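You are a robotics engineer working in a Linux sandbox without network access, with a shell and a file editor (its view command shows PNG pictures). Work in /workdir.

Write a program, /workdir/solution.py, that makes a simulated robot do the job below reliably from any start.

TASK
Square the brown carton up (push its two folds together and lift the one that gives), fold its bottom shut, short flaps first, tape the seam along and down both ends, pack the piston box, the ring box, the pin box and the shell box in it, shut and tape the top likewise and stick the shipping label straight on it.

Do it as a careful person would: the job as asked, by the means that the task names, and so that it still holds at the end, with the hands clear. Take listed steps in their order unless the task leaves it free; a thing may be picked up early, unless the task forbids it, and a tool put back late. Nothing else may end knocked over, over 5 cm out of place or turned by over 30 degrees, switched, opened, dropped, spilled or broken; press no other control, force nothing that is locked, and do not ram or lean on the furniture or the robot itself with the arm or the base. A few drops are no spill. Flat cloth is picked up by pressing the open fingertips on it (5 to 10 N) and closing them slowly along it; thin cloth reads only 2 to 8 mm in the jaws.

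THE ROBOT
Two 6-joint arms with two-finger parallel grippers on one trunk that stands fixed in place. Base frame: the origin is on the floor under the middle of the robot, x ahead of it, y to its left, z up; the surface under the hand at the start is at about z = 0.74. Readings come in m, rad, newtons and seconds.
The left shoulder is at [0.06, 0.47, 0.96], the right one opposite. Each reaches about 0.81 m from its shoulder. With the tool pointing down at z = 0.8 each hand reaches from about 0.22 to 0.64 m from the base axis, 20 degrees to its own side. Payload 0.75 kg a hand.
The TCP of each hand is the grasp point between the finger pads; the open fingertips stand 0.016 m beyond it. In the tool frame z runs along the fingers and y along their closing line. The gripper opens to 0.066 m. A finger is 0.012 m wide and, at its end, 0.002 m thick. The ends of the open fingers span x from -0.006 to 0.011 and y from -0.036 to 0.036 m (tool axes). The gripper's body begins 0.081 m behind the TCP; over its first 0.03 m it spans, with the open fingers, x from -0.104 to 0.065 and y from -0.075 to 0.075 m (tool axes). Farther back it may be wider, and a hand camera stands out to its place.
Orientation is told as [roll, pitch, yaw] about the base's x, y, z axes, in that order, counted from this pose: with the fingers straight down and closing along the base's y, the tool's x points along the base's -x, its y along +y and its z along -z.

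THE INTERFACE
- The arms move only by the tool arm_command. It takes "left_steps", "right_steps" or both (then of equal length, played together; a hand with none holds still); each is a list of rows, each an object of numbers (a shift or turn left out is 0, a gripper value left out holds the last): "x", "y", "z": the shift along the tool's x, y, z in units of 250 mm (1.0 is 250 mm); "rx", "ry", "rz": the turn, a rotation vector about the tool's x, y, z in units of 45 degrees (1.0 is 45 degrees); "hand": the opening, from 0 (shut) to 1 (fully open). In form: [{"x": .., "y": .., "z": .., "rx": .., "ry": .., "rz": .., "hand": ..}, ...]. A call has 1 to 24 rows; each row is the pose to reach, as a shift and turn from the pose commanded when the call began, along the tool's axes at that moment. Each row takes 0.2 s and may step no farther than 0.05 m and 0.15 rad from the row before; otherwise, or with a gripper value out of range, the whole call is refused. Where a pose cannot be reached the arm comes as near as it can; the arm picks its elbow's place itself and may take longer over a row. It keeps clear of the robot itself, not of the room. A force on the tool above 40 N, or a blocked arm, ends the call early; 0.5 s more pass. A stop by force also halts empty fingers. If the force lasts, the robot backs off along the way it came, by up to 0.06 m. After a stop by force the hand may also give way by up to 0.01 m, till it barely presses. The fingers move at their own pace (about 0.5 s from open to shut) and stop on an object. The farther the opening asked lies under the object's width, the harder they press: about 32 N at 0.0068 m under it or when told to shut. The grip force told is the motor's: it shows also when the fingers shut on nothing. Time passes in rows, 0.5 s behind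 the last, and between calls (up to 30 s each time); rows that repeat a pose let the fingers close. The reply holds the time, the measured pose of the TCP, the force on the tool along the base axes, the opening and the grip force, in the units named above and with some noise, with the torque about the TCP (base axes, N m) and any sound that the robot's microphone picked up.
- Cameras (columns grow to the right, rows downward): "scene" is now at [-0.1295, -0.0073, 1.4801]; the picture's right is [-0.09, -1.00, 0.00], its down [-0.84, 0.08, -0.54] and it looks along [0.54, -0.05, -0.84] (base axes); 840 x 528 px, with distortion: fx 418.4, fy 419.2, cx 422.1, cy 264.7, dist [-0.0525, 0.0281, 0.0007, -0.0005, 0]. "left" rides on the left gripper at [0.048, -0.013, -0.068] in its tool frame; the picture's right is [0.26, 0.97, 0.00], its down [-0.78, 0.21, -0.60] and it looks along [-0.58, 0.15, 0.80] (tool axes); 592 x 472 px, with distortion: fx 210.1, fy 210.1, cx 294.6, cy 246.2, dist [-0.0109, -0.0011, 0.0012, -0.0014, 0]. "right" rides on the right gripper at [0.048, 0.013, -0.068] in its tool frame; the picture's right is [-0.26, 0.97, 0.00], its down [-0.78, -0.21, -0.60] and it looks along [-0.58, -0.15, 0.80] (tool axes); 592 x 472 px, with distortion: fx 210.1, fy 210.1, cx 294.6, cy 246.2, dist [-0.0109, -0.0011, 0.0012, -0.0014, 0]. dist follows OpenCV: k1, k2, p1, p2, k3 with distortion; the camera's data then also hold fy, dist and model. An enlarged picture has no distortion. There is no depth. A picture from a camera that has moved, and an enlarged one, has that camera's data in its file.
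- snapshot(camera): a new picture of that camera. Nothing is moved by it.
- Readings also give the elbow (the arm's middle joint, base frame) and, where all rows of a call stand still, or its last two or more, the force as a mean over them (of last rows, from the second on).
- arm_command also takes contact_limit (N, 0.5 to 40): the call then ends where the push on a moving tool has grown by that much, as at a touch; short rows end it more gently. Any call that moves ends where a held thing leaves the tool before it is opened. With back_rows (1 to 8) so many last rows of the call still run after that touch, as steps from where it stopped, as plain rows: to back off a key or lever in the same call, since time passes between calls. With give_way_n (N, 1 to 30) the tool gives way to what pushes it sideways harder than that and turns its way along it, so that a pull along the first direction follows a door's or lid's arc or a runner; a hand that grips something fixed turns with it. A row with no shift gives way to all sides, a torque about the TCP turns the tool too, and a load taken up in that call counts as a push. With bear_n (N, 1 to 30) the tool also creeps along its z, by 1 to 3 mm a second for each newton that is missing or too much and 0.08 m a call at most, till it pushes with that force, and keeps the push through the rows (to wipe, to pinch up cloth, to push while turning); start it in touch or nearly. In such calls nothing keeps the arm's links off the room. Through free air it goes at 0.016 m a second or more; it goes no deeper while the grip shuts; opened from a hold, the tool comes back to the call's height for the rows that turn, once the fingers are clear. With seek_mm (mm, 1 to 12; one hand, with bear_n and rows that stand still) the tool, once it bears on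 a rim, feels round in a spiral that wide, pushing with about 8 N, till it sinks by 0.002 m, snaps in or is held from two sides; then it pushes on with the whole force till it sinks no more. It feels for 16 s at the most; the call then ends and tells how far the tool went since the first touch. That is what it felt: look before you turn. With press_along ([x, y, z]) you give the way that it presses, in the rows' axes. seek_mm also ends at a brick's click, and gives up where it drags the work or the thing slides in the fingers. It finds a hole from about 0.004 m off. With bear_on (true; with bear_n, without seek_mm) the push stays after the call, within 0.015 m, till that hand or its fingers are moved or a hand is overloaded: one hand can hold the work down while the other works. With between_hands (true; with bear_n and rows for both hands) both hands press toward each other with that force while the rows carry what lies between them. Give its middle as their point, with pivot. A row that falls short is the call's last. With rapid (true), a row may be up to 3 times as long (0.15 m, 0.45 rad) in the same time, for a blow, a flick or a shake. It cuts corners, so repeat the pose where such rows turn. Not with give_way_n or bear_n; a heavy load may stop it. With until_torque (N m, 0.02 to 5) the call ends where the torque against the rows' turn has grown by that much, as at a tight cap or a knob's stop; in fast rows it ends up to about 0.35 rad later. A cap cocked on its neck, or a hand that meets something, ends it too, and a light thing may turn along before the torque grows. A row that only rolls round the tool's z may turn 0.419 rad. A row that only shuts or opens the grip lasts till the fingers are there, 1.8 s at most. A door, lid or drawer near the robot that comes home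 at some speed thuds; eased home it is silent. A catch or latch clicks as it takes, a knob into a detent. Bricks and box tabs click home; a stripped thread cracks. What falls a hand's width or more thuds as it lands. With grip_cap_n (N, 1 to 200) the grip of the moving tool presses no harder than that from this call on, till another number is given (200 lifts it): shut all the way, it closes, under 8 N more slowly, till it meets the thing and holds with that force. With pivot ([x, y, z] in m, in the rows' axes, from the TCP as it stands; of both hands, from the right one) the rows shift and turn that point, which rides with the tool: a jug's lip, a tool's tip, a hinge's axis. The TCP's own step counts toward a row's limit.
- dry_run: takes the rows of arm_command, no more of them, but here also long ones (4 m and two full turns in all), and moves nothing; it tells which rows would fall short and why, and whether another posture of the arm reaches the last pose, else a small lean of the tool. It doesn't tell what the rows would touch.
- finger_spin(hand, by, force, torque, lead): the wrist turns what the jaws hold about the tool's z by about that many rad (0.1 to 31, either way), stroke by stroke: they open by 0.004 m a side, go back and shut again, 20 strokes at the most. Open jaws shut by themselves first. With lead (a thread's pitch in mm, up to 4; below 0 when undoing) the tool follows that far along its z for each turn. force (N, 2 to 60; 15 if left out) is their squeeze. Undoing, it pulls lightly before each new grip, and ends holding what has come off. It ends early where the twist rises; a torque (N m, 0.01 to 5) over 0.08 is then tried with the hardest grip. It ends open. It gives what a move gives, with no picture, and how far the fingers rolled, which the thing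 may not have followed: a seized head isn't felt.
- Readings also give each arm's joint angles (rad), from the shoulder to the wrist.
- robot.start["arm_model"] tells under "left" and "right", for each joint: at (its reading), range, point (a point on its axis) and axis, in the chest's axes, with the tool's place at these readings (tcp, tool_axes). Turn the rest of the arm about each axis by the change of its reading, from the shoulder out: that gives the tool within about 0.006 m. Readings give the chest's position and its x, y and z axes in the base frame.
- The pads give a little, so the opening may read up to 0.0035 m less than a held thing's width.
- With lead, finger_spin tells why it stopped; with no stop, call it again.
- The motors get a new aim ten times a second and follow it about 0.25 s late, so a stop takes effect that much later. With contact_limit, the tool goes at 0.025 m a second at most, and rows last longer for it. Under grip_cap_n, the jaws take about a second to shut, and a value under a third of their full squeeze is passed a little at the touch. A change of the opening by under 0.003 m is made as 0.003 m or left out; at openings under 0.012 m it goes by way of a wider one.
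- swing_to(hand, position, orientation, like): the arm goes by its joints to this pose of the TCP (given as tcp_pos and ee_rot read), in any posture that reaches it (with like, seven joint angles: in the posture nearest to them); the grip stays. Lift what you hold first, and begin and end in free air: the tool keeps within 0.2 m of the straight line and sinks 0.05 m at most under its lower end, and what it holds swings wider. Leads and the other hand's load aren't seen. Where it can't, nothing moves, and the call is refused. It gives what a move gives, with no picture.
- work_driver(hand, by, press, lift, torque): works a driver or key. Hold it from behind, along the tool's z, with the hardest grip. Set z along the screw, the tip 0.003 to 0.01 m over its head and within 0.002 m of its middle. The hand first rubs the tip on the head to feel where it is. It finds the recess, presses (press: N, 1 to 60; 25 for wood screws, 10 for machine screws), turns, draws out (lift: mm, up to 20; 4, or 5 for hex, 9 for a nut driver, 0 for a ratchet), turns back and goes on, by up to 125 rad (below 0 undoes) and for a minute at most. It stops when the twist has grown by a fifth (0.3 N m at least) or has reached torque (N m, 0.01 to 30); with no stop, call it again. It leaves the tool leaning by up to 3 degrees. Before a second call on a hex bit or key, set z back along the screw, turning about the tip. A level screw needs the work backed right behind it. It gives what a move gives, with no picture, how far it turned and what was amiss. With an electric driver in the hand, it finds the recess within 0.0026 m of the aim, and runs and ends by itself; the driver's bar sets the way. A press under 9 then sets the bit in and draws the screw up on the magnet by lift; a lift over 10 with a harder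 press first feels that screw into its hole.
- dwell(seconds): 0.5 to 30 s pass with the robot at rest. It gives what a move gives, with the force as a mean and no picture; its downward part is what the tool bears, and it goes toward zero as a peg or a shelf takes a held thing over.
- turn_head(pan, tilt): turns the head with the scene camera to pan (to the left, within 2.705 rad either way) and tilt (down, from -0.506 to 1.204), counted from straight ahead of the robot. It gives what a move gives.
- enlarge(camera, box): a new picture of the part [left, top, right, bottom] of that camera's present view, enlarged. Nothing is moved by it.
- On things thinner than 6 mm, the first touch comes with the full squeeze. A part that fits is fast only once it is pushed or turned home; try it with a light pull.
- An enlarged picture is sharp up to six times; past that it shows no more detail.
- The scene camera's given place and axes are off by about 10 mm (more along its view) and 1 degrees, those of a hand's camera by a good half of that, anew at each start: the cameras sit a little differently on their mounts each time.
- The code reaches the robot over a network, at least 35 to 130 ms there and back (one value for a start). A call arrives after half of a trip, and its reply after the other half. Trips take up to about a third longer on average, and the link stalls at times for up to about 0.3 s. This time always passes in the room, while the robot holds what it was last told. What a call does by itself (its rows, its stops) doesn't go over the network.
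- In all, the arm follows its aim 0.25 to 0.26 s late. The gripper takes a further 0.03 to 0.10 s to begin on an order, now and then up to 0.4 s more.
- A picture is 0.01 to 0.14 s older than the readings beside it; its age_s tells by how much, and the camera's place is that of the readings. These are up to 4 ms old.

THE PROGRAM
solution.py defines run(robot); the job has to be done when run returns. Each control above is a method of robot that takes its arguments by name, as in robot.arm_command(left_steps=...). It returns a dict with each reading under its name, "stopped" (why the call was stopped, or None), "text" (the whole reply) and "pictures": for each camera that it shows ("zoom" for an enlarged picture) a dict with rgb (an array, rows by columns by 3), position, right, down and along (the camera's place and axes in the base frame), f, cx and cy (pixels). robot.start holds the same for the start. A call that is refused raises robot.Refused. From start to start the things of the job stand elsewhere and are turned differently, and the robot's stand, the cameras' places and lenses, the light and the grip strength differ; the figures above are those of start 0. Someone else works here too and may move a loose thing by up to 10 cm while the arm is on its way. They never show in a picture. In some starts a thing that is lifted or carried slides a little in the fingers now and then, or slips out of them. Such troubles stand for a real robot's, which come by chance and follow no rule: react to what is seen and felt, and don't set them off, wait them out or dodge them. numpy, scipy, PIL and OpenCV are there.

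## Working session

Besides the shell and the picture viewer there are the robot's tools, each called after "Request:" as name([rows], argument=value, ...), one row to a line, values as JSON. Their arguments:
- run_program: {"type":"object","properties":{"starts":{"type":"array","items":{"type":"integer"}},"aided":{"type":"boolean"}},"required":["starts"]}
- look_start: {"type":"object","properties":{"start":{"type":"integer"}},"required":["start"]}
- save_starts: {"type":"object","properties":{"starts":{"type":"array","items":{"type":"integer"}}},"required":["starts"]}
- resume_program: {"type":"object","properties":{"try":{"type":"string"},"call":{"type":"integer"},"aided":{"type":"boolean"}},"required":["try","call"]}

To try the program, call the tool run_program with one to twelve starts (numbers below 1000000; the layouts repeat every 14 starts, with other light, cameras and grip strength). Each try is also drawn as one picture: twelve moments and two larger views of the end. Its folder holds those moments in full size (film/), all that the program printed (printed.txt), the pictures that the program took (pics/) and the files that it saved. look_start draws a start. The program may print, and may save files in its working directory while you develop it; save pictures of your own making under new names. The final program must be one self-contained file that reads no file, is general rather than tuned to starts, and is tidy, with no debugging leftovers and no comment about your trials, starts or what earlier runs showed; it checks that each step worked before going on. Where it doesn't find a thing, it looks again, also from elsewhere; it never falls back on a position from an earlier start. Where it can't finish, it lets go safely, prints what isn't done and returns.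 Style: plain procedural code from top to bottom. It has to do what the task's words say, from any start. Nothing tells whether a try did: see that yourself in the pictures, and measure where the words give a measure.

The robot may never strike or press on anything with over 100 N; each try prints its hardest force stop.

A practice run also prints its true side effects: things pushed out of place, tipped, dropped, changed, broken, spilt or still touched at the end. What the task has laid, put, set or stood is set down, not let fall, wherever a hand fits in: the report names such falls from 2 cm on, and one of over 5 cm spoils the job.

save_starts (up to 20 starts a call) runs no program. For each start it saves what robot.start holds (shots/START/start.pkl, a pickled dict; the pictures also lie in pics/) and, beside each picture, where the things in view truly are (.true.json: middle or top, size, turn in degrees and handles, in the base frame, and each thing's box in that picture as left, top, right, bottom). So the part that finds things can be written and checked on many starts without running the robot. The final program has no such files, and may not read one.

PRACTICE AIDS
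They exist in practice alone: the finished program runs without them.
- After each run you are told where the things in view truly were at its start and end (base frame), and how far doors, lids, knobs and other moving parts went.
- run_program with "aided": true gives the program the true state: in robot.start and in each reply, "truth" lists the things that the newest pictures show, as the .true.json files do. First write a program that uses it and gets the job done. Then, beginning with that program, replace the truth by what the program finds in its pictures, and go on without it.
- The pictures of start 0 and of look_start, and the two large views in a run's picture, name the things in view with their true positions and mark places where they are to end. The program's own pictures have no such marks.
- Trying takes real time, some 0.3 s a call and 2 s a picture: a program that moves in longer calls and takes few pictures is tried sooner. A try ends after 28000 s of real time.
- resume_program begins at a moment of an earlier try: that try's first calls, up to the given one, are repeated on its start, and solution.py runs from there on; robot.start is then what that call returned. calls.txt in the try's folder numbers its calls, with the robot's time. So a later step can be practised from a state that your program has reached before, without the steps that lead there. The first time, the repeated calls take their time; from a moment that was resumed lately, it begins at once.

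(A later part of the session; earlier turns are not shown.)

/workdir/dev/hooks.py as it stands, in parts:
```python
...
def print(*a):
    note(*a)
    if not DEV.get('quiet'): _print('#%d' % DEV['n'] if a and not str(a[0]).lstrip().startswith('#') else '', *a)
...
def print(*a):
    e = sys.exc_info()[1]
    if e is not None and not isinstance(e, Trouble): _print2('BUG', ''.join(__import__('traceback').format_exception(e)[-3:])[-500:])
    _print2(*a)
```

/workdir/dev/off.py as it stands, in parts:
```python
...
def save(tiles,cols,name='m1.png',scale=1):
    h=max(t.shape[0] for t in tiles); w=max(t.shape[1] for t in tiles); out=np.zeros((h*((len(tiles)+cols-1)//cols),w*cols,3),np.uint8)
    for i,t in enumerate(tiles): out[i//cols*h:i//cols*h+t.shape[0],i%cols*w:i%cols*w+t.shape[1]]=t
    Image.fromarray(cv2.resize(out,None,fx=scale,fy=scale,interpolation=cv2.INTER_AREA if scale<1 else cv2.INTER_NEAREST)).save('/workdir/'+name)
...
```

```bash
cd /workdir && cat src/d_steps.py
```

```text
# ---------------------------------------------------------------- planning the bench

ROLLS = (0, 180)
SKEWS = (0, 20, 35, 48, 56)


def gap_between(solid, others):
    gaps = [min(distance_to(corners(solid), other), distance_to(corners(other), solid)) for other in others]
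    return min(gaps + [1.0])


def flat_solid(F):
    return F @ pose((WIDTH / 2, 0, 0)), vec((LENGTH + WIDTH) / 2, LONG_WALL / 2 + FLAP, 0.012)


def standing_solid(C, H):
    return raised(C, H / 2), vec(END, WIDTH / 2 + CARD, H / 2)


def open_solid(C):
    """The carton on its bottom with its long flaps spread."""
    return raised(C, ON_FLAPS / 2), vec(END, WIDTH / 2 + FLAP, ON_FLAPS / 2)


def best_path(hand, paths, width=OPEN, solids=None):
    solids = obstacles() if solids is None else solids
    return choose(paths, lambda path: margin(hand, path, width, solids))


def holding_paths(keys):
    return {hand: best_path(hand, [carry_path(hand, keys, roll) for roll in ROLLS]) for hand in HANDS}


def seam_margin(C, H, start, skew, solids):
    path = long_flap_path('left', C, H, start, skew, 0) + [presser(C, y, H, skew) for y in (-0.016, 0.05)]
    return margin('left', path, 0, solids)


def near_flap_paths(C, H, start):
    return [long_flap_path('right', C, H, start, skew, roll) for skew in SKEWS for roll in ROLLS]


def strength_margin(guns, hold):
    """How easily the right shoulder bears the tape gun at these poses."""
    postures = [solve('right', G @ hold, 1) for G in guns]
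    if any(q is None for q in postures):
        return -1.0
    load = (GUN_MASS, apply(inv(hold), GUN_CENTRE))
    return (SHOULDER_STRENGTH + min(weight_torques('right', q, load)[:, 1].sum() for q in postures)) / 0.9


def rolling_margins(C, H):
    legs = [[rolling_gun(C, *step[:4]) for step in leg] for leg in tape_course(H)]
    yield strength_margin([legs[0][0], legs[1][-1], legs[2][-2]], gun_hold(54))
    for droop in (56, 44):
        yield margin('right', [G @ gun_hold(droop) for leg in legs for G in leg], 0.02, S['things']['feeder'])


def before_folding(C, H):
    """Where to slide the carton, which yields a little to the folding of its long flaps, to have it at C."""
    return C @ (pose((0.002, 0.003, 0), rot('z', -2.5)) if H == ON_FLAPS else pose((0.009, -0.003, 0), rot('z', 5)))


def taping_margins(C):
    """How comfortably each thing can be done that shuts and tapes a carton at C, from below 0 to 1."""
    solids = obstacles(*BOXES)
    yield (min(on_mat(p) for p in corners(standing_solid(C, 0))) + 0.05) / 0.03
    yield gap_between((C @ pose((0.21, 0, 0.1)), vec(0.11, 0.026, 0.1)), S['things']['feeder']) / 0.025
    yield gap_between(standing_solid(C, ON_FLAPS), solids) / 0.06
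    for H, start in ((ON_FLAPS, -15), (ON_BOTTOM, -80)):
        yield from rolling_margins(shifted(C, (0, 0.008, 0)), H)
        yield max(seam_margin(shifted(C, (0, -0.008, 0)), H, start, skew, solids) for skew in SKEWS[:-1])
        paths = near_flap_paths(shifted(C, (-0.012, 0, 0)), H, start - 8)
        yield max(margin('right', path, 0, solids) for path in paths)
        held = sliding(*[before_folding(C, H)] * 2, H)[:1]
        for hand in HANDS:
            yield max(margin(hand, carry_path(hand, held, roll), OPEN, solids) for roll in ROLLS)


def taping_margin(C):
    least = 1.0
    for value in taping_margins(C):
        least = min(least, value)
        if least <= 0:
            break
    return least


def see_gun():
    G = search('tape gun', find_gun)
    S['things']['gun'] = gun_solids(G)
    return G


def see_label():
    L = search('shipping label', find_label)
    S['things']['feeder'] = feeder_solids(L)
    return L


def survey():
    S['gun home'] = see_gun()
    see_label()
    for name in BOXES:
        see_box(name)


def taping_place():
    places = [spot(x, y, yaw) for x in np.arange(0.32, 0.42, 0.015) for y in np.arange(-0.21, 0, 0.015)
              for yaw in range(-31, -59, -3)]
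    places.sort(key=lambda C: abs(C[0, 3] - 0.36) + abs(C[1, 3] + 0.15) + abs(heading(C[:3, 0]) + 46) / 300)
    return choose(places, taping_margin)


def plan_bench(F):
    """Choose where the carton is opened, where it is turned and packed, and where it is taped."""
    front = 0.5 - on_mat((0.5, -0.1))
    S['taping'] = taping_place()
    S['packing'] = spot(max(0.38, front + 0.1), 0.02, -90)
    places = [spot(x, y, -90) for x in max(0.38, front + 0.115) + vec(0, 0.025) for y in (0.02, -0.02, 0.06, 0.1, 0.14)]
    places.sort(key=lambda A: abs(A[1, 3] - 0.02) + 0.3 * np.linalg.norm(A[:2, 3] - F[:2, 3]))
    S['opening'] = choose(places, lambda A: min(
        gap_between(flat_solid(A), obstacles(*BOXES)) / 0.04,
        clearance(opening_paths(A)['right'], OPEN, obstacles(*BOXES)) / 0.012, 1.0))


def work_zones(F):
    """Where no box may stand while the carton is handled."""
    sweep = [flat_solid(blend(F, S['opening'], t)) for t in np.linspace(0, 1, 5)]
    return [(T, half + 0.025) for T, half in sweep] + [
        (S['opening'] @ pose((0.05, 0, 0)), vec(0.33, 0.06, 0.1)), (S['packing'], vec(0.14, 0.17, 0.1)),
        (S['packing'], vec(0.33, 0.05, 0.1)), (S['taping'] @ pose((0.09, 0, 0)), vec(0.26, 0.14, 0.1))]


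# ---------------------------------------------------------------- steps that are common

def settle(hand, T):
    """Come to a pose in spite of the joints' friction, unless held back. Returns the shift that the aim needed."""
    for _ in range(3):
        miss, lag = (goal[:3, 3] - measured(hand)[:3, 3] for goal in (T, S['aim'][hand]))
        if np.linalg.norm(miss) > 0.002 and np.linalg.norm(lag) < 0.01:
            move({hand: shifted(S['aim'][hand], np.clip(miss, -0.01, 0.01))}, 0.05)
    return S['aim'][hand][:3, 3] - T[:3, 3]


def advance(goals, speed, grips=None, **options):
    stopped = move(goals, speed, grips, **options)
    if stopped:
        raise Trouble('the arms were stopped: %s' % stopped)


def pushing(hand, T, force):
    return pressing(hand, T, force, apply(T, (0, 0, TIP)))


def opening_of(hand):
    return S['now'][hand + '_opening']


def moved(A, B, distance=0.004, degrees=3):
    turn = wrap(heading(A[:3, 0]) - heading(B[:3, 0]), 180)
    return np.linalg.norm(A[:2, 3] - B[:2, 3]) > distance or abs(turn) > degrees


def way_out(hand):
    """Back along the fingers and up, as far as the arm can follow."""
    T = measured(hand)
    height = 0.42 if S['held'] == (hand, put_gun_back) else 0.27
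    back, rise = shifted(T, -0.025 * T[:3, 2]), np.clip(TABLE + height - T[2, 3], 0.04, 0.2)
    for path in ([back, raised(back, rise)], [back, raised(back, rise / 2)], [raised(T, rise / 2)], [back]):
        q, room = best_posture(hand, [T] + path)
        if room > -0.02 and q[4] * S['q'][hand][4] > 0:
            return path
    return [T]


def withdraw():
    """Lift the hands clear of whatever they are at, put back what they hold and park them."""
    ways = {hand: way_out(hand) for hand in HANDS if not parked(hand)}
    if ways:
        move(ways, 0.08)
    if S['held']:
        S['held'][1](*S['held'][2:])
    S['load'] = dict.fromkeys(HANDS, NO_LOAD)
    park()


def persist(step, *args):
    """Do a step, and do it again from a fresh look if it did not work."""
    for attempt in range(4):
        try:
            if attempt:
                withdraw()
            return step(*args)
        except MISHAPS as trouble:
            print('%s: %s' % (step.__name__.replace('_', ' '), trouble))
    raise Trouble('%s failed four times' % step.__name__.replace('_', ' '))


def lose(hand, name):
    S['load'][hand], S['held'] = NO_LOAD, None
    S['dropped'].add(name)
    raise Trouble('the %s slipped out' % name)


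# ---------------------------------------------------------------- boxes

def box_hold(half, tilt, turn):
    """A tool pose in a box's frame, near its top and tilted about the closing line."""
    tips = max(half[2] - max(0.014, 0.7 * half[2]), 0.004 + 0.009 * abs(sin(tilt)) - half[2])
    return pose((0, 0, tips + TIP * cos(tilt)), rot('z', turn) @ rot('y', tilt) @ DOWN) @ pose((-0.004, 0, 0))


def box_holds(half, tilts):
    """Holds of a box from its four sides, each with the width between the jaws."""
    return [(box_hold(half, tilt, turn), 2 * half[int(turn % 180 == 0)])
            for tilt in tilts for turn in (0, 90, 180, 270)]


def aloft(hand, T):
    """A pose over T and higher than the carton, leaning toward the shoulder if it is far from that."""
    way = (T[:3, 3] - shoulder(hand)) * (1, 1, 0)
    lean = np.interp(np.linalg.norm(way), (0.4, 0.6), (0, 25)) * max(0, -T[2, 2]) ** 4
    return pose((*T[:2, 3], TABLE + 0.25), rot(np.cross(way, (0, 0, 1)), lean) @ T[:3, :3])


def backed(T, distance):
    """The pose drawn back along the fingers and a little upward."""
    return shifted(T, distance * unit(vec(0, 0, 0.3) - T[:3, 2]))


def from_above(hand, T):
    return [aloft(hand, backed(T, 0.1)), backed(T, 0.1), T]


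def see_box(name):
    """Find a box from where nothing hides it, else from what shows of it."""
    try:
        S['things'][name] = [search(name, find_box, name, 0.6)]
    except Trouble:
        S['things'][name] = [search(name, find_box, name, 0.0)]


def sighted(hand, name, B, half):
    """The pose of the box that was at B, as the hand's camera sees it now."""
    view = look(hand)
    seen = box_from_above(view, name, B, half)
    if seen is None:
        seen, size = fit_box(view, name, B[:3, 3], 0.03) or (None, None)
        if seen is None or abs(size[2] - half[2]) > 0.001:
            raise Trouble('the %s is no longer where it was' % name)
    turn = wrap(heading(seen[:3, 0]) - heading(B[:3, 0]), 90 if abs(half[0] - half[1]) < 0.001 else 180)
    if abs(turn) > 20 or np.linalg.norm(seen[:3, 3] - B[:3, 3]) > 0.03:
        raise Trouble('the %s was moved' % name)
    return pose(seen[:3, 3], rot('z', turn) @ B[:3, :3])


def pick_box(hand, name, hold, width):
    """Look at the box from just above until it is seen twice at one place, grip it and lift it."""
    B, half = S['things'][name][0]
    goto({hand: from_above(hand, B @ hold)}, {hand: OPEN})
    for k, distance in enumerate((0.1, 0.045, 0.045, 0.045, 0.045)):
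        advance({hand: backed(B @ hold, distance)}, 0.15)
        before, B = B, sighted(hand, name, B, half)
        if k > 1 and not moved(B, before):
            break
    path, above = from_above(hand, B @ hold), backed(B @ hold, 0.045)
    advance({hand: above}, 0.06)
    advance({hand: shifted(path[-1], settle(hand, above))}, 0.025, contact_limit=22)
    settle(hand, path[-1])
    squeeze({hand: 0})
    if abs(opening_of(hand) + 0.0015 - width) > 0.004:
        squeeze({hand: OPEN})
        raise Trouble('the grip missed the %s' % name)
    S['load'][hand] = (0.1, np.zeros(3))
    S['held'] = (hand, put_box, hand, name, path, width)
    advance({hand: path[-2::-1]}, 0.12)


def put_box(hand, name, path, width):
    """Carry the held box to the path's first pose, lower it along the rest until it rests, let go and rise."""
    def check_held():
        if opening_of(hand) < width - 0.006:
            lose(hand, name)

    check_held()
    goto({hand: path})
    check_held()
    above = raised(path[-1], 0.02)
    advance({hand: path[1:-1] + [raised(path[-1], 0.06)]}, 0.08)
    for _ in range(2):
        check_held()
        if not move({hand: above}, 0.025, contact_limit=15):
            move({hand: shifted(path[-1], settle(hand, above))}, 0.025, contact_limit=15)
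            break
    S['load'][hand], S['held'] = NO_LOAD, None
    squeeze({hand: width + 0.007})
    advance({hand: [raised(S['aim'][hand], 0.03)] + path[-2:0:-1]}, 0.08)


def left_reach(point):
    return np.linalg.norm(point[:2] - shoulder('left')[:2])


def free_spots(name, zones, carton):
    """Places for a box, the best first: out of the work zones and near the left hand, else merely vacant."""
    others = obstacles(name) + [carton]
    spots = []
    for x, y in itertools.product(np.arange(0.27, 0.66, 0.02), np.arange(-0.1, 0.6, 0.02)):
        point = vec(x, y, TABLE)
        if on_mat(point) > 0.045 and min(distance_to([point], solid) for solid in others) > 0.06:
            aside = min([1.0] + [distance_to([point], zone) for zone in zones]) > 0.045 and left_reach(point) < 0.67
            spots.append((np.hypot(x - 0.38, y - 0.38) + (0 if aside else 1), x, y))
    return [place[1:] for place in sorted(spots)]


def shifting_plan(name, spots, solids):
    """A hand, a hold, its width and a pose that bring the box to the best spot that can be reached, or None."""
    B, half = S['things'][name][0]
    best = None
    for hand in HANDS:
        for hold, width in box_holds(half, (0, 15, -15, 30, -30, 45, -45, 57, -57)):
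            if margin(hand, from_above(hand, B @ hold), OPEN, solids) > 0.4:
                for rank, (x, y) in enumerate(spots[:None if best is None else best[0]]):
                    lean = heading(vec(x, y, 0) - shoulder(hand)) - heading(hold[:3, 2] + 0.01 * hold[:3, 0])
                    targets = [spot(x, y, lean + turn, half[2]) for turn in (0, 45, -45)]
                    targets = [T for T in targets if solve(hand, raised(T @ hold, 0.1), 1) is not None
                               and margin(hand, from_above(hand, T @ hold), OPEN, solids) > 0.6]
                    if targets:
                        best = (rank, hand, hold, width, targets[0])
                        break
    return best and best[1:]


def shift_box(name, zones, carton):
    """Move a box to a free spot, keeping the hand clear of the carton if there is a way to."""
    see_box(name)
    spots = free_spots(name, zones, carton)
    plan = shifting_plan(name, spots, obstacles(name) + [carton]) or shifting_plan(name, spots, obstacles(name))
    if plan is None:
        raise Trouble('no hand can fetch the %s' % name)
    hand, hold, width, target = plan
    pick_box(hand, name, hold, width)
    path = from_above(hand, target @ hold)
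    put_box(hand, name, path, width)
    advance({hand: path[0]}, 0.15)
    park(hand)
    see_box(name)


def in_the_way(name, zones):
    solid = S['things'][name][0]
    return gap_between(solid, zones) < 0 or left_reach(solid[0][:3, 3]) > 0.68


def clear_bench():
    """Move the boxes out of the work zones, to where the left hand can take them later."""
    survey()
    F = see_flat()
    plan_bench(F)
    zones = work_zones(F)
    awkward = {name for name in BOXES if packing_hold(name, obstacles(*BOXES) + [open_solid(S['packing'])]) is None}
    for _ in range(10):
        names = [name for name in BOXES if name in awkward or in_the_way(name, zones)]
        if not names:
            return
        nearest = min(names, key=lambda name: left_reach(S['things'][name][0][0][:3, 3]))
        persist(shift_box, nearest, zones, flat_solid(F))
        awkward.discard(nearest)
    raise Trouble('there is no room for the boxes')


# ---------------------------------------------------------------- erecting the carton

UPRIGHT, SPREAD, SHUT = (0, 0, 0, 0), (-60, 0, -60, 0), (90, 90, 90, 90)
FLAP_STATES = (UPRIGHT, SPREAD, SHUT, (0, 95, 0, 95), (-60, 95, -60, 95), (45, 95, 45, 95))


def see_flat():
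    return spot(*search('flat carton', find_flat))


def check_unmoved(now, before):
    """Hands in the picture can mislead the fit, so each alarm in a row takes a larger shift than the last."""
    S['alarms'] += 1
    if now is not None and moved(now, before, 0.008 * S['alarms'], 4 * S['alarms']):
        raise Trouble('the carton was moved')
    S['alarms'] = 0


def check_place(finder, where):
    """With the hands about to touch the carton, make sure that it is still where it was seen."""
    now = finder(look())
    check_unmoved(None if now is None else spot(*now[:3]), where)


def place_flat():
    """Draw the flat carton to where it is opened."""
    for _ in range(5):
        F = see_flat()
        if not moved(F, S['opening'], 0.02, 6) and F[1, 0] < 0:
            return
        goal = blend(F, S['opening'], min(1.0, 1.0 / np.linalg.norm(turn_between(F, S['opening']))))
        options = list(itertools.product((0, 12, 25), (90, 0, 180)))
        paths = {hand: best_path(hand, [dragging_path(hand, F, goal, *option) for option in options], 0)
                 for hand in HANDS}
        goto(paths, dict.fromkeys(HANDS, 0))
        check_place(find_flat, F)
        advance({hand: raised(paths[hand][1], 0.01) for hand in HANDS}, 0.1)
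        advance({hand: [pushing(hand, T, vec(0, 0, -6)) for T in paths[hand][1:-1]] for hand in HANDS}, 0.06)
        advance({hand: paths[hand][-1] for hand in HANDS}, 0.1)
        park()
    raise Trouble('the flat carton does not follow the fingers')


def square_up():
    """Push the folds together, raise the one that gives and bend the tube past square so that it stays open."""
    place_flat()
    F = see_flat()
    paths = opening_paths(F)
    goto(paths, {'left': 0, 'right': OPEN})
    check_place(find_flat, F)
    advance({hand: raised(paths[hand][1], 0.02) for hand in HANDS}, 0.1)
    advance({hand: raised(paths[hand][1], -0.004) for hand in HANDS}, 0.04)
    pushes = {'left': (0, 0, 8, 18, 20, 22, 22, 12, 8, 6, 4, 3, 2), 'right': (0, 0, 8, 18, 20, 22, 22)}
    for hand in HANDS:
        level = measured(hand)[2, 3] - paths[hand][1][2, 3]
        paths[hand] = [raised(T, level) for T in paths[hand]]
        for k, push in enumerate(pushes[hand]):
            paths[hand][k] = pushing(hand, paths[hand][k], -SIDE[hand] * push * F[:3, 0] - (0, 0, 2))
    advance({hand: paths[hand][2:7] for hand in HANDS}, 0.03)
    advance({hand: paths[hand][7:17] for hand in HANDS}, 0.06)
    advance({hand: paths[hand][17:] for hand in HANDS}, 0.12)
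    park()
    if search('opened carton', find_lying)[3] < 68:
        raise Trouble('the carton did not stay open')


def carry(paths, force):
    """Hold the carton between the hands with this force along their paths."""
    held = {hand: [] for hand in HANDS}
    for left, right in zip(paths['left'][2:-2], paths['right'][2:-2]):
        for hand, T in zip(HANDS, (left, right)):
            held[hand].append(pushing(hand, T, -SIDE[hand] * force * unit(right[:3, 3] - left[:3, 3])))
    advance({hand: paths[hand][1] for hand in HANDS}, 0.1)
    advance({hand: held[hand][0] for hand in HANDS}, 0.04)
    advance({hand: held[hand][1:-1] for hand in HANDS}, 0.07, turn=0.4)
    advance({hand: [held[hand][-1], paths[hand][-2]] for hand in HANDS}, 0.04)
    advance({hand: paths[hand][-1] for hand in HANDS}, 0.1)
    park()


def stand_up():
    """Tip the lying tube up on its top flaps, so that its bottom faces upward."""
    S.update(rim=ON_FLAPS, flaps=UPRIGHT, carton=S['packing'])
    if find_lying(look()) is not None or not stands(ON_FLAPS, UPRIGHT):
        x, y, yaw, shear = search('opened carton', find_lying)
        A = spot(x, y, yaw) @ pose((WIDTH / 2 * cos(shear), 0, 0))
        paths = holding_paths(standing_up(A, S['packing']))
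        goto(paths, dict.fromkeys(HANDS, 0.06))
        check_place(find_lying, spot(x, y, yaw))
        carry(paths, 5)
        if find_lying(look()) is not None:
            raise Trouble('the carton still lies')
        see_standing()


def stands(H, flaps):
    return find_standing(look(), H, S['carton'], [flaps]) is not None


def see_standing():
    """The frame of the standing carton, turned by half a turn if need be so that x points to the right."""
    C, angles, S['shear'] = search('standing carton', find_standing, S['rim'], S['carton'], [S['flaps'], *FLAP_STATES])
    if C[:2, 0] @ (0.4, -1) < 0:
        C, angles = C @ pose(R=rot('z', 180)), np.roll(angles, 2)
    S['carton'], S['long flaps'] = C, angles[[0, 2]]
    return C


def check_standing():
    """With the hands about to touch the carton, make sure that it still stands where it was seen."""
    now = find_standing(look(), S['rim'], S['carton'], [S['flaps'], *FLAP_STATES])
    check_unmoved(now and now[0], S['carton'])


def slide(goal):
    """Slide the standing carton to a place between both hands."""
    for _ in range(3):
        C = see_standing()
        if not moved(C, goal, 0.015, 4) and abs(S['shear'] - 90) < 5:
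            return C
        paths = holding_paths(sliding(C, goal, S['rim']))
        goto(paths, dict.fromkeys(HANDS, 0.06))
        check_standing()
        carry(paths, 5 if S['rim'] == ON_FLAPS else 11)
        S['carton'] = goal
    raise Trouble('the carton does not come to its place')


def fold_short_flaps():
    """Lay both short flaps over and pinch each against its wall, so that it stays down."""
    C = see_standing()
    if moved(C, S['packing'], 0.04, 12) or abs(S['shear'] - 90) > 8:
        C = slide(S['packing'])
    paths = {hand: best_path(hand, [short_flap_path(hand, C, S['rim'], roll) for roll in ROLLS]) for hand in HANDS}
    goto(paths, dict.fromkeys(HANDS, OPEN))
    check_standing()
    advance({hand: paths[hand][1:] for hand in HANDS}, 0.06)
    squeeze(dict.fromkeys(HANDS, 0.014))
    call('dwell', seconds=2)
    pinched = all(opening_of(hand) < 0.02 for hand in HANDS)
    squeeze(dict.fromkeys(HANDS, OPEN))
    advance({hand: [paths[hand][-2], raised(paths[hand][-2], 0.12)] for hand in HANDS}, 0.06)
    park()
    S['flaps'] = (S['flaps'][0], 95, S['flaps'][2], 95)
    if not pinched:
        raise Trouble('a short flap was not pinched')
```

```bash
cd /workdir && sed -n 1,400p src/b_vision.py
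```

```text
# ---------------------------------------------------------------- seeing

def first_tint(view, t):
    """The mat's colour, as the least red of the common ones where the picture shows the middle of the bench."""
    uv = coords(t[::4, ::4, 2] > 4.2) * 4
    uv = uv[(np.abs(on_level(view, uv, 0)[:, :2] - (0.5, 0)) < (0.22, 0.4)).all(1)]
    if len(uv) < 500:
        raise Trouble('the bench is not in sight')
    seen = t[uv[:, 1], uv[:, 0]]
    return np.median(seen[np.abs(seen[:, 0] - np.percentile(seen[:, 0], 10)) < 0.08], axis=0)


def tints(view, rgb):
    """Red and blue against green, and brightness, as logarithms counted from the colour of the green mat."""
    c = np.log(cv2.GaussianBlur(rgb.astype(np.float32), (0, 0), 0.6) + 8)
    t = np.dstack([c[..., 0] - c[..., 1], c[..., 2] - c[..., 1], c[..., 1]])
    camera = view['camera']
    if camera not in S['mat tint']:
        S['mat tint'][camera] = [first_tint(view, t)] * 2
    mat = (np.abs(t[..., :2] - S['mat tint'][camera][0][:2]) < (0.08, 0.1)).all(2) & (t[..., 2] > 4.2)
    if mat.mean() > 0.03:
        S['mat tint'][camera][1] = np.median(t[mat], axis=0)
    return (t - S['mat tint'][camera][1]).transpose(2, 0, 1)


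def digest(picture, camera):
    """A picture's lens, its camera's true pose and its masks of colours."""
    left, _, right = np.linalg.svd(np.c_[picture['right'], picture['down'], picture['along']])
    given = pose(picture['position'], left @ right)
    arm = measured(camera) @ inv(forward(camera, read_joints(camera))) if camera in HANDS else np.eye(4)
    fx, fy = picture['f'], picture.get('fy', picture['f'])
    view = dict(
        camera=camera, pose=arm @ given @ S['mount'][camera], dist=np.array(picture.get('dist', np.zeros(5)), float),
        K=np.array([[fx, 0, picture['cx']], [0, fy, picture['cy']], [0, 0, 1.0]]))
    red, blue, light = tints(view, picture['rgb'])
    burnt = (picture['rgb'][..., 1] > 243) & (blue > -0.05)
    pale = burnt | (np.abs(red - 0.17) < 0.12) & (np.abs(blue - 0.09) < 0.14) & (light > -0.2)
    return dict(
        view, light=light, foreign=np.maximum(np.hypot(red, blue) / 0.44, np.maximum(-light / 1.1, light / 0.9)),
        mat=(np.abs(red) < 0.08) & (np.abs(blue) < 0.08) & (light > -0.55) & (light < 0.45),
        brown=((red > 0.27) & (red < 0.5) & (blue < np.where(light < -0.8, -0.03, -0.1)) & (blue > -0.42)
               & (light > -1.9)),
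        orange=(red > 0.44) & (red < 0.85) & (blue < -0.42) & (light > -1.0),
        yellow=(red > 0.1) & (red < 0.44) & (blue < -0.48) & (light > -0.4),
        warm=red - blue > np.where(light > 0.15, 0.24, 0.45), vivid=red - blue > 0.58,
        pink=(red > 0.55) & (blue > -0.4), red=(red > 0.8) & (blue > -0.4),
        blue=(blue > 0.35) & (red < 0.05), green=(red < -0.16) & (blue < 0.05),
        pale=pale, white=burnt | pale & (light > 0.3), dark=light < -0.55)


def look(camera='scene'):
    return digest(call('snapshot', camera=camera)['pictures'][camera], camera)


def look_closely(view, point, radius):
    """An enlarged picture, from the view's camera, of what lies within the radius of a point."""
    centre = pixels(view, [point])[0]
    half = vec(1.3, 1) * max(radius * view['K'][0, 0] / np.linalg.norm(point - view['pose'][:3, 3]), 40)
    box = np.clip([centre - half, centre + half], 0, np.subtract(view['mat'].shape[::-1], 1)).astype(int)
    if (box[1] - box[0]).min() < 20:
        return view
    return digest(call('enlarge', camera=view['camera'], box=box.ravel().tolist())['pictures']['zoom'], view['camera'])


def search(name, finder, *args):
    """Look for a thing with the head, then with the head turned, then from above with each idle hand."""
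    found = finder(look(), *args)
    for pan in (0.35, -0.35):
        if found is None:
            call('turn_head', pan=pan, tilt=0.9)
            found = finder(look(), *args)
            call('turn_head', pan=0.0, tilt=0.8)
    for hand in HANDS:
        if found is None and parked(hand):
            goto({hand: [pose((0.5, -0.2 * SIDE[hand], 1.08), rot('y', -25) @ DOWN @ rot('z', 180))]})
            found = finder(look(hand), *args)
            park(hand)
    if found is None:
        raise Trouble('the %s is not in sight' % name)
    return found


def pixels(view, points):
    local = apply(inv(view['pose']), points)
    local[:, 2] = np.maximum(local[:, 2], 0.3 * np.linalg.norm(local[:, :2], axis=1) + 1e-6)
    return cv2.projectPoints(local, np.zeros(3), np.zeros(3), view['K'], view['dist'])[0][:, 0]


def rays(view, uv):
    """Unit directions, in the camera's axes, through these pixels."""
    if not len(uv):
        return np.zeros((0, 3))
    flat = cv2.undistortPoints(np.array(uv, float).reshape(-1, 1, 2), view['K'], view['dist'])[:, 0]
    return np.c_[flat, np.ones(len(flat))] / np.sqrt(1 + (flat ** 2).sum(1))[:, None]


def on_level(view, uv, height):
    """Where these pixels lie if they show something at this height over the table."""
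    way, eye = rays(view, uv) @ view['pose'][:3, :3].T, view['pose'][:3, 3]
    return eye + way * ((TABLE + height - eye[2]) / np.minimum(way[:, 2], -0.01))[:, None]


def grown(mask, n):
    return cv2.dilate(mask.astype(np.uint8), np.ones((2 * n + 1, 2 * n + 1), np.uint8)) > 0


def shrunk(mask, n):
    return ~grown(~mask, n)


def coords(mask):
    return np.argwhere(mask)[:, ::-1]


def blobs(mask, least=20):
    """The connected parts of a mask, largest first."""
    _, labels, stats, _ = cv2.connectedComponentsWithStats(mask.astype(np.uint8))
    areas = stats[1:, cv2.CC_STAT_AREA]
    return [labels == i + 1 for i in np.argsort(-areas)[:12] if areas[i] >= least]


def outline(view, mask, count=250):
    """Rays to the border between the mat and the thing that the mask shows."""
    n = 3 if view['K'][0, 0] < 500 else 5
    wanted = grown(shrunk(view['mat'], 1), n + 1) & grown(mask, n)
    level, points = view['foreign'] - 0.5, []
    for a, b, way in ((level[:, :-1], level[:, 1:], (1, 0)), (level[:-1], level[1:], (0, 1))):
        i, j = np.nonzero((a * b < 0) & wanted[:a.shape[0], :a.shape[1]])
        points.append(np.c_[j, i] + np.outer(a[i, j] / (a[i, j] - b[i, j]), way))
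    points = np.vstack(points)
    return rays(view, points[::len(points) // count + 1])


def skyline(view, mask, count=60):
    """Rays to the border between the thing that the mask shows and something white behind it."""
    points = coords(grown(mask, 1) & ~mask & grown(shrunk(view['white'] & ~grown(mask, 2), 1), 4))
    return rays(view, points[::max(6, len(points) // count + 1)])


def rim(view, mask, near, count=250):
    """Rays to a mask's border within an area, except where the black fingers or the picture's edge cut it off."""
    hidden = grown(shrunk(view['dark'] & ~mask, 2), 5)
    hidden[:3], hidden[-3:], hidden[:, :3], hidden[:, -3:] = True, True, True, True
    points = coords(mask & ~shrunk(mask, 1) & near & ~hidden)
    return rays(view, points[::len(points) // count + 1])


def plugged(mask):
    """The mask without its holes."""
    borders = cv2.findContours(mask.astype(np.uint8), cv2.RETR_EXTERNAL, cv2.CHAIN_APPROX_SIMPLE)[0]
    return cv2.drawContours(np.zeros(mask.shape, np.uint8), borders, -1, 1, -1) > 0


def filled(mask):
    hull = cv2.convexHull(coords(mask).astype(np.int32))
    return cv2.fillConvexPoly(np.zeros(mask.shape, np.uint8), hull, 1) > 0


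def rectangle(points):
    """The middle, the size and the turn of the smallest rectangle round these points, seen from above."""
    return cv2.minAreaRect(points[:, :2].astype(np.float32))


def area_of(view, mask, place):
    return mask.sum() * (np.linalg.norm(place - view['pose'][:3, 3]) / view['K'][0, 0]) ** 2


def block(T, low, high):
    return apply(T, list(itertools.product(*zip(low, high))))


def disc(T, centre, radius, width):
    return apply(T, [(centre[0] + radius * cos(a), centre[1] + radius * sin(a), z)
                     for a in range(0, 360, 15) for z in (-width / 2, width / 2)])


def drawn(view, parts):
    """The mask that these convex parts would fill in a picture."""
    mask = np.zeros(view['mat'].shape, np.uint8)
    for part in parts:
        cv2.fillConvexPoly(mask, cv2.convexHull(np.clip(pixels(view, part), -5000, 5000).round().astype(np.int32)), 1)
    return mask > 0


def agreement(view, mask, parts):
    """How well the parts cover the mask and nothing of the mat or of white things beside it, from 0 to 1."""
    model = drawn(view, parts)
    hit = (model & mask).sum()
    return hit / max(1, hit + (mask & ~model).sum() + (model & (view['mat'] | view['white'] & ~mask)).sum())


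def nearest_edges(directions, parts):
    """For each ray, the two corners of the nearest edge in the outline of convex parts given in the camera's axes."""
    facing = axes(np.vstack(parts).mean(0), x=(1, 0, 0))
    least, pairs, first = np.full(len(directions), np.inf), np.zeros((len(directions), 2), int), 0
    for part in parts:
        flat = part @ facing
        a = cv2.convexHull((flat[:, :2] / flat[:, 2:]).astype(np.float32), returnPoints=False)[:, 0]
        b = np.roll(a, -1)
        normals = np.cross(part[b], part[a])
        outside = directions @ (normals / (np.linalg.norm(normals, axis=1)[:, None] + 1e-12)).T
        better = outside.max(1) < least
        least[better] = outside.max(1)[better]
        pairs[better] = first + np.c_[a, b][outside.argmax(1)[better]]
        first += len(part)
    return pairs


def fit(outlines, model, start, spread, reach=0.03):
    """Fit a model's numbers to outlines. model(numbers) gives convex parts and a camera pose for each outline.

    Returns the numbers and the share of the outlines' points that lie on the model's outline."""
    start, spread = np.array(start, float), np.array(spread, float)

    def misses(x, pairs):
        parts, cameras = model(start + x * spread)
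        points, found = np.vstack(parts), []
        for directions, T, pair in zip(outlines, cameras, pairs):
            local = apply(inv(T), points)
            normals = np.cross(local[pair[:, 1]], local[pair[:, 0]])
            found.append((normals * directions).sum(1) / (np.linalg.norm(normals, axis=1) + 1e-12)
                         * np.linalg.norm(local.mean(0)))
        return np.concatenate(found)

    x = np.zeros(len(start))
    for scale in np.geomspace(reach, 0.001, 4 + int(2.5 * np.log(reach / 0.001))):
        parts, cameras = model(start + x * spread)
        pairs = [nearest_edges(directions, [apply(inv(T), part) for part in parts])
                 for directions, T in zip(outlines, cameras)]
        miss = misses(x, pairs)
        weight = 1 / (1 + (miss / scale / 2) ** 2) / max(0.003, scale)
        slope = np.array([(misses(x + d, pairs) - miss) * weight / 1e-3 for d in 1e-3 * np.eye(len(x))]).T
        x -= np.linalg.solve(slope.T @ slope + np.eye(len(x)), slope.T @ (miss * weight) + x)
    return start + x * spread, np.mean(np.abs(misses(x, pairs)) < 0.0025)


def best_fit(view, mask, model, starts, spread, reach=0.02):
    """Fit parts to one picture from several starts. Returns the best numbers and their quality from 0 to 1."""
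    directions = outline(view, mask)
    if S['label hold'] is None:
        directions = np.vstack([directions, skyline(view, mask)])
    if len(directions) < 25:
        return None, 0.0
    best = (None, 0.0)
    for start in starts:
        numbers, share = fit([directions], lambda x: (model(x), [view['pose']]), start, spread, reach)
        quality = share * agreement(view, mask, model(numbers))
        if quality > best[1]:
            best = (numbers, quality)
        if quality > 0.8:
            break
    return best


def centred(view, mask, model, start, height):
    """The start numbers, shifted in x and y so that the model's silhouette has the mask's middle."""
    start = np.array(start, float)
    middle = on_level(view, [coords(mask).mean(0)], height)[0]
    start[:2] += (middle - np.vstack(model(start)).mean(0))[:2]
    own = coords(drawn(view, model(start)))
    if len(own):
        start[:2] += (middle - on_level(view, [own.mean(0)], height)[0])[:2]
    return start


def on_mat(point):
    """How far inside the border of the bench's mat a point lies."""
    return cv2.pointPolygonTest(S['mat'], (float(point[0]), float(point[1])), True)


# ---------------------------------------------------------------- the things

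LENGTH, WIDTH, CARD, FLAP = 0.21, 0.15, 0.0037, 0.0762
LONG_WALL, SHORT_WALL = 0.101, 0.094
ON_FLAPS, ON_BOTTOM = LONG_WALL + FLAP, LONG_WALL + CARD
BOXES = {'piston box': ('blue', (0.054, 0.054, 0.052)), 'ring box': ('red', (0.056, 0.056, 0.020)),
         'pin box': ('green', (0.056, 0.028, 0.024)), 'shell box': ('yellow', (0.050, 0.040, 0.028))}
BOX_LABEL = (0.72, 0.88)
ROLLER = vec(0.235, -0.0335, 0)
ROLL, ROLL_RADIUS, GUN_HEIGHT = vec(0.125, 0.0245, 0), 0.055, 0.029
LYING_SPREAD = (0.03, 0.03, 0.0005, 0.002, 0.002, 0.2)
HEAD_SPREAD = np.repeat((0.012, 0.017), 3)
LABEL_SIZE, BITE, FEEDER_HEIGHT = (0.114, 0.076), 0.015, 0.075
FROM_JAWS, FROM_FEEDER = (0.75, 0.27, 0.1), (0.0, 0.6, 0.4)


def carton_parts(T, shear=90, upper=(0, 0, 0, 0), lower=(0, 0, 0, 0)):
    """Walls and flaps of the carton. T is the middle of the tube, z along it; the flaps' angles count inward."""
    side = WIDTH * vec(cos(shear), sin(shear), 0)
    hinges = [vec(x * LENGTH / 2, 0, 0) + y * side / 2 for x, y in ((-1, -1), (1, -1), (1, 1), (-1, 1))]
    parts = []
    for k in range(4):
        length, half = ((LENGTH, LONG_WALL / 2), (WIDTH, SHORT_WALL / 2))[k % 2]
        wall = T @ pose(hinges[k], axes((0, 0, 1), x=hinges[(k + 1) % 4] - hinges[k]))
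        parts.append(block(wall, (-0.001, -CARD, -half), (length + 0.001, 0, half)))
        for way, angle in ((1, upper[k]), (-1, lower[k])):
            hinge = wall @ pose((0, 0, way * half), rot('x', -way * angle))
            parts.append(block(hinge, (0.0027, -CARD, 0), (length - 0.0027, 0, way * FLAP)))
    return parts


def lying(x, y, yaw, shear):
    """The middle of the tube when it lies on the long wall whose middle is at x, y."""
    return spot(x, y, yaw, CARD) @ pose(R=rot('x', 90)) @ pose(WIDTH / 2 * vec(cos(shear), sin(shear), 0))


def flat_parts(x):
    return carton_parts(lying(*x[:3], 2), 2)


def carton_mask(view):
    """The largest patch of card over the mat, with the tape on it, or None."""
    brown, either = shrunk(view['brown'], 1), shrunk(view['brown'] | view['orange'], 1)
    for patch in blobs(grown(either, 4), 1500):
        cards = blobs(patch & brown, patch.sum() // 40)
        if cards:
            mask = plugged(filled(np.any(cards, axis=0)) & either) & ~view['mat']
            middle = on_level(view, [coords(mask).mean(0)], 0.05)[0]
            if on_mat(middle) > 0 and area_of(view, mask, middle) > 0.012:
                return mask
    return None


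def carton_view(view):
    """An enlarged picture of the carton and its mask in that, or None."""
    mask = carton_mask(view)
    if mask is not None:
        view = look_closely(view, on_level(view, [coords(mask).mean(0)], 0.05)[0], 0.24)
        mask = carton_mask(view)
    return view, mask


def find_flat(view, doubt=0.01):
    """Where the flat carton lies: x, y and yaw of its lowest wall. The slits show which way round it is.

    The doubt is 1 as long as the camera has not been calibrated."""
    view, mask = carton_view(view)
    if mask is None:
        return None

    def as_seen(x, parts):
        return [apply(view['pose'] @ inv(view['pose'] @ nudge(x[3:])), part) for part in parts]

    a, b, c, _ = cv2.boxPoints(rectangle(on_level(view, coords(mask)[::7], 0.01)))
    yaw = heading(max(b - a, c - b, key=np.linalg.norm))
    best = (0.0, None)
    for turn in (yaw, yaw + 180):
        start = np.r_[centred(view, mask, flat_parts, (0, 0, wrap(turn)), 0.01), np.zeros(6)]
        spread = np.r_[0.05, 0.05, 10, doubt * HEAD_SPREAD]
        x, quality = best_fit(view, mask, lambda x: as_seen(x, flat_parts(x)), [start], spread)
        if quality > 0.6:
            slits = [block(spot(*x[:3]), (0.042, s * 0.06, 0.012), (0.048, s * 0.12, 0.012)) for s in (-1, 1)]
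            slits = drawn(view, as_seen(x, slits))
            score = quality + (slits & view['dark']).sum() / max(1, slits.sum())
            if score > best[0]:
                best = (score, x[:3])
    return best[1]


def find_lying(view):
    """Where the opened tube lies: x, y and yaw of its lowest wall, and the angle of its corners."""
    view, mask = carton_view(view)
    if mask is None:
        return None

    def model(x):
        return carton_parts(lying(*x), x[3])

    starts = [centred(view, mask, model, (0, 0, yaw, shear), 0.05) for yaw in (-90, -60, -120) for shear in (85, 45)]
    x, quality = best_fit(view, mask, model, starts, (0.05, 0.05, 15, 25), 0.04)
    return x if quality > 0.75 else None


def find_standing(view, H, C, guesses):
    """The standing carton's frame, the angles of its upper flaps and that of its corners, from guesses at them."""
    view, mask = carton_view(view)
    if mask is None:
        return None

    def model(x):
        return carton_parts(spot(*x[:3], H - LONG_WALL / 2), x[3], x[4:], [0 if H == ON_FLAPS else 90] * 4)

    starts = [np.r_[C[:2, 3], heading(C[:3, 0]), 90, flaps] for flaps in guesses]
    starts = starts[:1] + [centred(view, mask, model, start + turn * np.eye(8)[2], H / 2)
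                           for turn in (0, 30, -30, 60, -60, 90) for start in starts]
    x, quality = best_fit(view, mask, model, starts, (0.05, 0.05, 15, 10, 12, 8, 12, 8), 0.03)
    return (spot(*x[:3]), x[4:], x[3]) if quality > 0.55 else None


def box_patches(view, name):
    """Patches of this box's colour with the white labels on them, and their places. A fallen box may show no label."""
    colour, size = BOXES[name]
    pixel = (view['pose'][2, 3] - TABLE) / view['K'][0, 0]
    join = int(0.004 / pixel) + 1
    labels = cv2.connectedComponents(view['white'].astype(np.uint8))[1]
    found = []
    for patch in blobs(grown(view[colour], join)):
        white = np.isin(labels, labels[patch & view['white']])
```

```bash
cd /workdir && cat src/h_run.py; cat dev/hooks.py; cat dev/x.sh; cat dev/e0.py; sed -n 300,345p runs/078_start2000/calls.txt | tr '\n' ';'; ls runs/078_start2000/pics | sed -n '/^3[0-9][0-9]_.*png/p' | tr '\n' ' '
```

```text
# ---------------------------------------------------------------- the job

STEPS = [('find the carton', calibrate), ('make room', clear_bench), ('square the carton up', square_up),
         ('stand it on its top', stand_up), ('shut and tape the bottom', shut_and_tape),
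         ('put the tape gun down', tidy_gun), ('turn the carton over', turn_over), ('open its top', spread_long_flaps),
         *[('pack the ' + name, pack_box, name) for name in BOXES],
         ('shut and tape the top', shut_and_tape), ('put the tape gun back', tidy_gun),
         ('stick the label on', lay_label), ('check the label', check_label)]


def let_go():
    """Put back what the hands hold; what cannot be put back is lowered until it rests."""
    try:
        persist(withdraw)
    except Trouble:
        pass
    hand = S['held'][0] if S['held'] else 'right'
    if S['held'] or S['label hold'] is not None:
        T = measured(hand)
        move({hand: raised(T, TABLE + 0.02 - T[2, 3])}, 0.025, contact_limit=12)
        squeeze({hand: OPEN})
        S['held'] = None
        withdraw()


def run(robot):
    steps = list(STEPS)
    try:
        wake(robot)
        while steps:
            persist(*steps[0][1:])
            steps.pop(0)
        print('The carton is packed, taped and labelled.')
    except Trouble:
        print('Not done: %s.' % ', '.join(step[0] for step in steps))
        try:
            let_go()
        except MISHAPS as trouble:
            print('Letting go: %s' % trouble)


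# ======== development hooks
import pickle, os, sys, time
np.set_printoptions(precision=3, suppress=True, linewidth=200)
DEV = {'n': 0, 'truth': {}, 'seen': [], 'pics': 0}
KNOWN = {'clock', 'chest position', 'chest axes', 'head pan, tilt'} | {h + '_' + k for h in HANDS for k in ('tcp_pos', 'ee_rot', 'wrist_force', 'wrist_torque', 'opening', 'grasp_force', 'joint angles', 'elbow')}
_call = call
def call(name, **args):
    r = _call(name, **args); DEV['n'] += 1
    if 'truth' in r:
        DEV['seen'] = [t['name'] for t in r['truth']]; DEV['truth'].update({t['name']: t for t in r['truth']})
    with open('log.pkl', 'ab') as f:
        pickle.dump((DEV['n'], name, args, {k: v for k, v in r.items() if k != 'pictures'}, {k: S[k] for k in ('aim', 'q', 'offset', 'mount', 'load')}), f)
    who = next((f.name for f in __import__('traceback').extract_stack()[-2::-1] if f.name not in ('play', 'move', 'swing', 'goto', 'squeeze', 'advance', 'park', 'call')), '')
    if r.get('stopped'): (note if who == 'fold_short_flaps' and 'held thing' in r['stopped'] else print)('  #%d %s STOPPED: %s' % (DEV['n'], who, r['stopped'][:90]))
    extra = [l for l in r['text'].split('\n') if l.split(':')[0] not in KNOWN and 'allow a turn' not in l and l != 'taken' and 'of its own' not in l and not l.startswith('stop') and 'mean force' not in l]
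    if extra: (note if who == 'lead_roller' and 'heard' in extra[0] else print)('  #%d %s: %s' % (DEV['n'], who, ' | '.join(extra)[:230]))
    return r
def mark(tag=''):
    keep = {k: ({a: b for a, b in v.items() if a != 'pictures'} if k == 'now' else v) for k, v in S.items() if k != 'robot'}
    pickle.dump((keep, DEV), open('state_%d.pkl' % DEV['n'], 'wb')); print('MARK', DEV['n'], tag, 't=%.0f' % S['now']['clock'])
def resume(robot, run, n):
    s, d = pickle.load(open('/workdir/runs/%s/state_%d.pkl' % (run, n), 'rb')); S['adrift']=set(); S.update(s); DEV.update(d); S['robot'] = robot
    if 'clock' in robot.start: S['now'] = robot.start
def show(*hands, tag=''):
    for hand in hands or HANDS:
        M = measured(hand); A = S['aim'][hand]; r = S['now']
        print('#%d %s %s' % (DEV['n'], tag, hand[0]), M[:3, 3], 'lag', np.round((A[:3, 3] - M[:3, 3]) * 1000).astype(int), np.round(np.degrees(M[:3, :3] @ turn_between(M, A))).astype(int), 'F', np.round(r[hand + '_wrist_force']).astype(int), 'o %.1f' % (r[hand + '_opening'] * 1000), 'BRANCH' if np.abs(joints(hand) - S['q'][hand]).max() > 0.5 else '')
def angles(tag=''):
    out = ['%s=%.0f' % (''.join(w[0] for w in n.split()[2:]), DEV['truth'][n]['now']) for n in DEV['seen'] if abs(DEV['truth'][n].get('now', 0)) > 1.5]
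    c = DEV['truth'].get('brown carton', {})
    print('#%d %s' % (DEV['n'], tag), ' '.join(sorted(out)), c.get('centre'), c.get('yaw'), c.get('tilt'))
def snap(point=None, radius=0.2, tag=''):
    look() if point is None else look_closely(S.get('head') or look(), np.array(point, float), radius); angles(tag)
def xyz(T): return '(%.3f %.3f %.0f)'%(T[0,3],T[1,3],heading(T[:3,0]))
from scipy.optimize import least_squares
def carton_true():
    t = DEV['truth']['brown carton']; return t
def true_gun(prior):
    t = DEV['truth']['red tape gun']
    def res(v):
        G = prior @ nudge(v); y = np.radians(t['yaw'])
        return np.r_[(G[:3, 3] - t['handles'][0]) / 3e-4, (apply(G, (0.0934, 0.017, 0)) - t['centre']) / 3e-4,
                     (np.degrees(np.arccos(G[2, 2])) - t.get('tilt', 0)) / 0.3, (G[1, 0] * np.cos(y) - G[0, 0] * np.sin(y)) / 0.004, v[3:] / 0.1]
    return prior @ nudge(least_squares(res, np.zeros(6)).x)
def gun_report(tag=''):
    if 'red tape gun' not in DEV['seen']: return print('#%d %s (gun unseen)' % (DEV['n'], tag))
    B = gun_in_hand(); G = true_gun(B); g = inv(S['carton']) @ G; b = inv(S['carton']) @ B; h = inv(G) @ measured('right'); t = DEV['truth'].get('brown carton', {})
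    print('#%d %s roller' % (DEV['n'], tag), np.round(apply(g, ROLLER) * 1000).astype(int), 'believed', np.round(apply(b, ROLLER) * 1000).astype(int), 'phi %.0f side %.0f twist %.0f droop %.0f' % (np.degrees(np.arctan2(g[2, 0], g[0, 0])) % 360, np.degrees(np.arcsin(g[1, 0])), np.degrees(np.arcsin(g[1, 1])), np.degrees(np.arctan2(h[0, 2], -h[2, 2]))), t.get('centre'), t.get('yaw'))
def boxes():
    for n in BOXES:
        t = DEV['truth'].get(n)
        if t: print('   ', n, np.round(apply(inv(S['carton']), t['centre']) * 1000).astype(int), 'yaw %.0f tilt %s' % (wrap(t['yaw'] - heading(S['carton'][:3, 0]), 180), t.get('tilt')), '' if n in DEV['seen'] else '(old)')
def mark(tag=''):
    keep = {k: ({a: b for a, b in v.items() if a != 'pictures'} if k == 'now' else v) for k, v in S.items() if k != 'robot'}
    if keep.get('held'): keep['held'] = (keep['held'][0], keep['held'][1].__name__, *keep['held'][2:])
    pickle.dump((keep, DEV), open('state_%d.pkl' % DEV['n'], 'wb')); note('MARK', DEV['n'], tag, 't=%.0f' % S['now']['clock'])
def note(*a):
    with open('notes.txt', 'a') as f: _print(*a, file=f)
_print = print
def print(*a):
    note(*a)
    if not DEV.get('quiet'): _print('#%d' % DEV['n'] if a and not str(a[0]).lstrip().startswith('#') else '', *a)
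def quietly(f, *a):
    DEV['quiet'] = True
    try: f(*a)
    finally: DEV['quiet'] = False
def resume(robot, run, n):
    s, d = pickle.load(open('/workdir/runs/%s/state_%d.pkl' % (run, n), 'rb')); S['alarms'] = 0; S.update(s); DEV.update(d); S['robot'] = robot
    if S.get('held'): S['held'] = (S['held'][0], globals()[S['held'][1]], *S['held'][2:])
    if 'clock' in robot.start: S['now'] = robot.start
def go_on(run, n, first, last=99):
    """make run() continue a try at step `first`"""
    global wake
    wake = lambda robot: resume(robot, run, n)
    STEPS[:] = STEPS[first:last]
_persist = persist
ALL = [s[1:] for s in STEPS]
def persist(step, *args):
    top = any(s[1] is step for s in STEPS)
    if top: mark(step.__name__ + ' ' + ' '.join(map(str, args)))
    r = _persist(step, *args)
    if top and step.__name__ in ('square_up', 'stand_up', 'shut_and_tape', 'turn_over', 'spread_long_flaps') and DEV['truth']: quietly(angles, '=')
    if top and step.__name__ == 'clear_bench': note('plan', xyz(S['opening']), xyz(S['packing']), xyz(S['taping']))
    if top and args == ('shell box',) and DEV['truth']: quietly(boxes)
    return r
_roll = lead_roller
def lead_roller(C, leg, speed=0.04):
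    h = _roll(C, leg, speed)
    if (len(leg) > 3 or leg[0][3] == 180 and leg[0][4] > 0) and DEV["truth"]: quietly(gun_report, "leg")
    return h
def go_at(run, n, at, first, last=99, **changes):
    """like go_on, but at call `at`, with the state kept at call n"""
    global wake
    def wake(robot):
        resume(robot, run, n); DEV['n'] = at; S.update(changes); halted()
        for hand in HANDS: anchor(hand)
    STEPS[:] = STEPS[first:last]
_print2 = print
def print(*a):
    e = sys.exc_info()[1]
    if e is not None and not isinstance(e, Trouble): _print2('BUG', ''.join(__import__('traceback').format_exception(e)[-3:])[-500:])
    _print2(*a)
#!/bin/bash
# x.sh exp.py : solution.py = src + hooks + experiment
cd /workdir; cat src/*.py dev/hooks.py "$@" > solution.py; python3 -m py_compile solution.py
300 563.3 s snapshot;301 563.5 s snapshot;302 565.0 s arm_command;303 568.2 s arm_command;304 568.3 s snapshot;305 568.5 s enlarge;306 568.7 s snapshot;307 568.9 s enlarge;308 569.4 s snapshot;309 569.6 s enlarge;310 569.7 s snapshot;311 569.9 s enlarge;312 574.1 s arm_command;313 574.1 s snapshot;314 574.3 s enlarge;315 576.2 s arm_command;316 577.8 s arm_command;317 581.6 s arm_command;318 584.1 s arm_command;319 585.4 s arm_command;320 587.6 s arm_command;321 587.7 s snapshot;322 587.9 s enlarge;323 593.8 s arm_command;324 596.0 s arm_command;325 596.1 s snapshot;326 596.3 s enlarge;327 598.2 s arm_command;328 599.8 s arm_command;329 605.3 s arm_command;330 610.8 s arm_command;331 613.4 s arm_command;332 615.6 s arm_command;333 617.0 s arm_command;334 620.2 s arm_command;335 620.3 s snapshot;336 620.5 s enlarge;337 621.2 s snapshot;338 621.3 s enlarge;339 621.5 s snapshot;340 621.6 s enlarge;341 622.1 s snapshot;342 622.3 s enlarge;343 628.2 s arm_command;344 630.6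 s arm_command;345 630.6 s snapshot;317_scene.png 318_zoom.png 325_scene.png 326_zoom.png 327_scene.png 328_zoom.png 331_left.png 332_right.png 335_scene.png 336_zoom.png 337_scene.png 338_zoom.png 339_scene.png 340_zoom.png 341_scene.png 342_zoom.png 344_scene.png 345_zoom.png 352_scene.png 353_zoom.png 356_scene.png 357_zoom.png 366_scene.png 367_zoom.png 368_scene.png 369_zoom.png 370_scene.png 371_zoom.png 372_scene.png 373_zoom.png 376_scene.png 377_zoom.png 384_scene.png 385_zoom.png 388_scene.png 389_zoom.png 395_scene.png 396_zoom.png 398_scene.png 399_zoom.png 
```

```bash
cd /workdir/runs/078_start2000/pics && python3 -c "
from PIL import Image, ImageDraw
import glob
fs=[f for f in sorted(glob.glob('*_zoom.png')) if 335<=int(f[:3])<=440]
print(fs)
W,H=400,308
im=Image.new('RGB',(W*5,H*((len(fs)+4)//5)))
for i,f in enumerate(fs):
    a=Image.open(f).resize((W,H)); ImageDraw.Draw(a).text((4,4),f,fill=(255,255,0)); im.paste(a,(W*(i%5),H*(i//5)))
im.save('/workdir/m3.png')
"
```

```text
['336_zoom.png', '338_zoom.png', '340_zoom.png', '342_zoom.png', '345_zoom.png', '353_zoom.png', '357_zoom.png', '367_zoom.png', '369_zoom.png', '371_zoom.png', '373_zoom.png', '377_zoom.png', '385_zoom.png', '389_zoom.png', '396_zoom.png', '399_zoom.png', '403_zoom.png', '408_zoom.png', '411_zoom.png', '413_zoom.png', '417_zoom.png', '425_zoom.png', '429_zoom.png', '436_zoom.png', '438_zoom.png', '440_zoom.png']
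```

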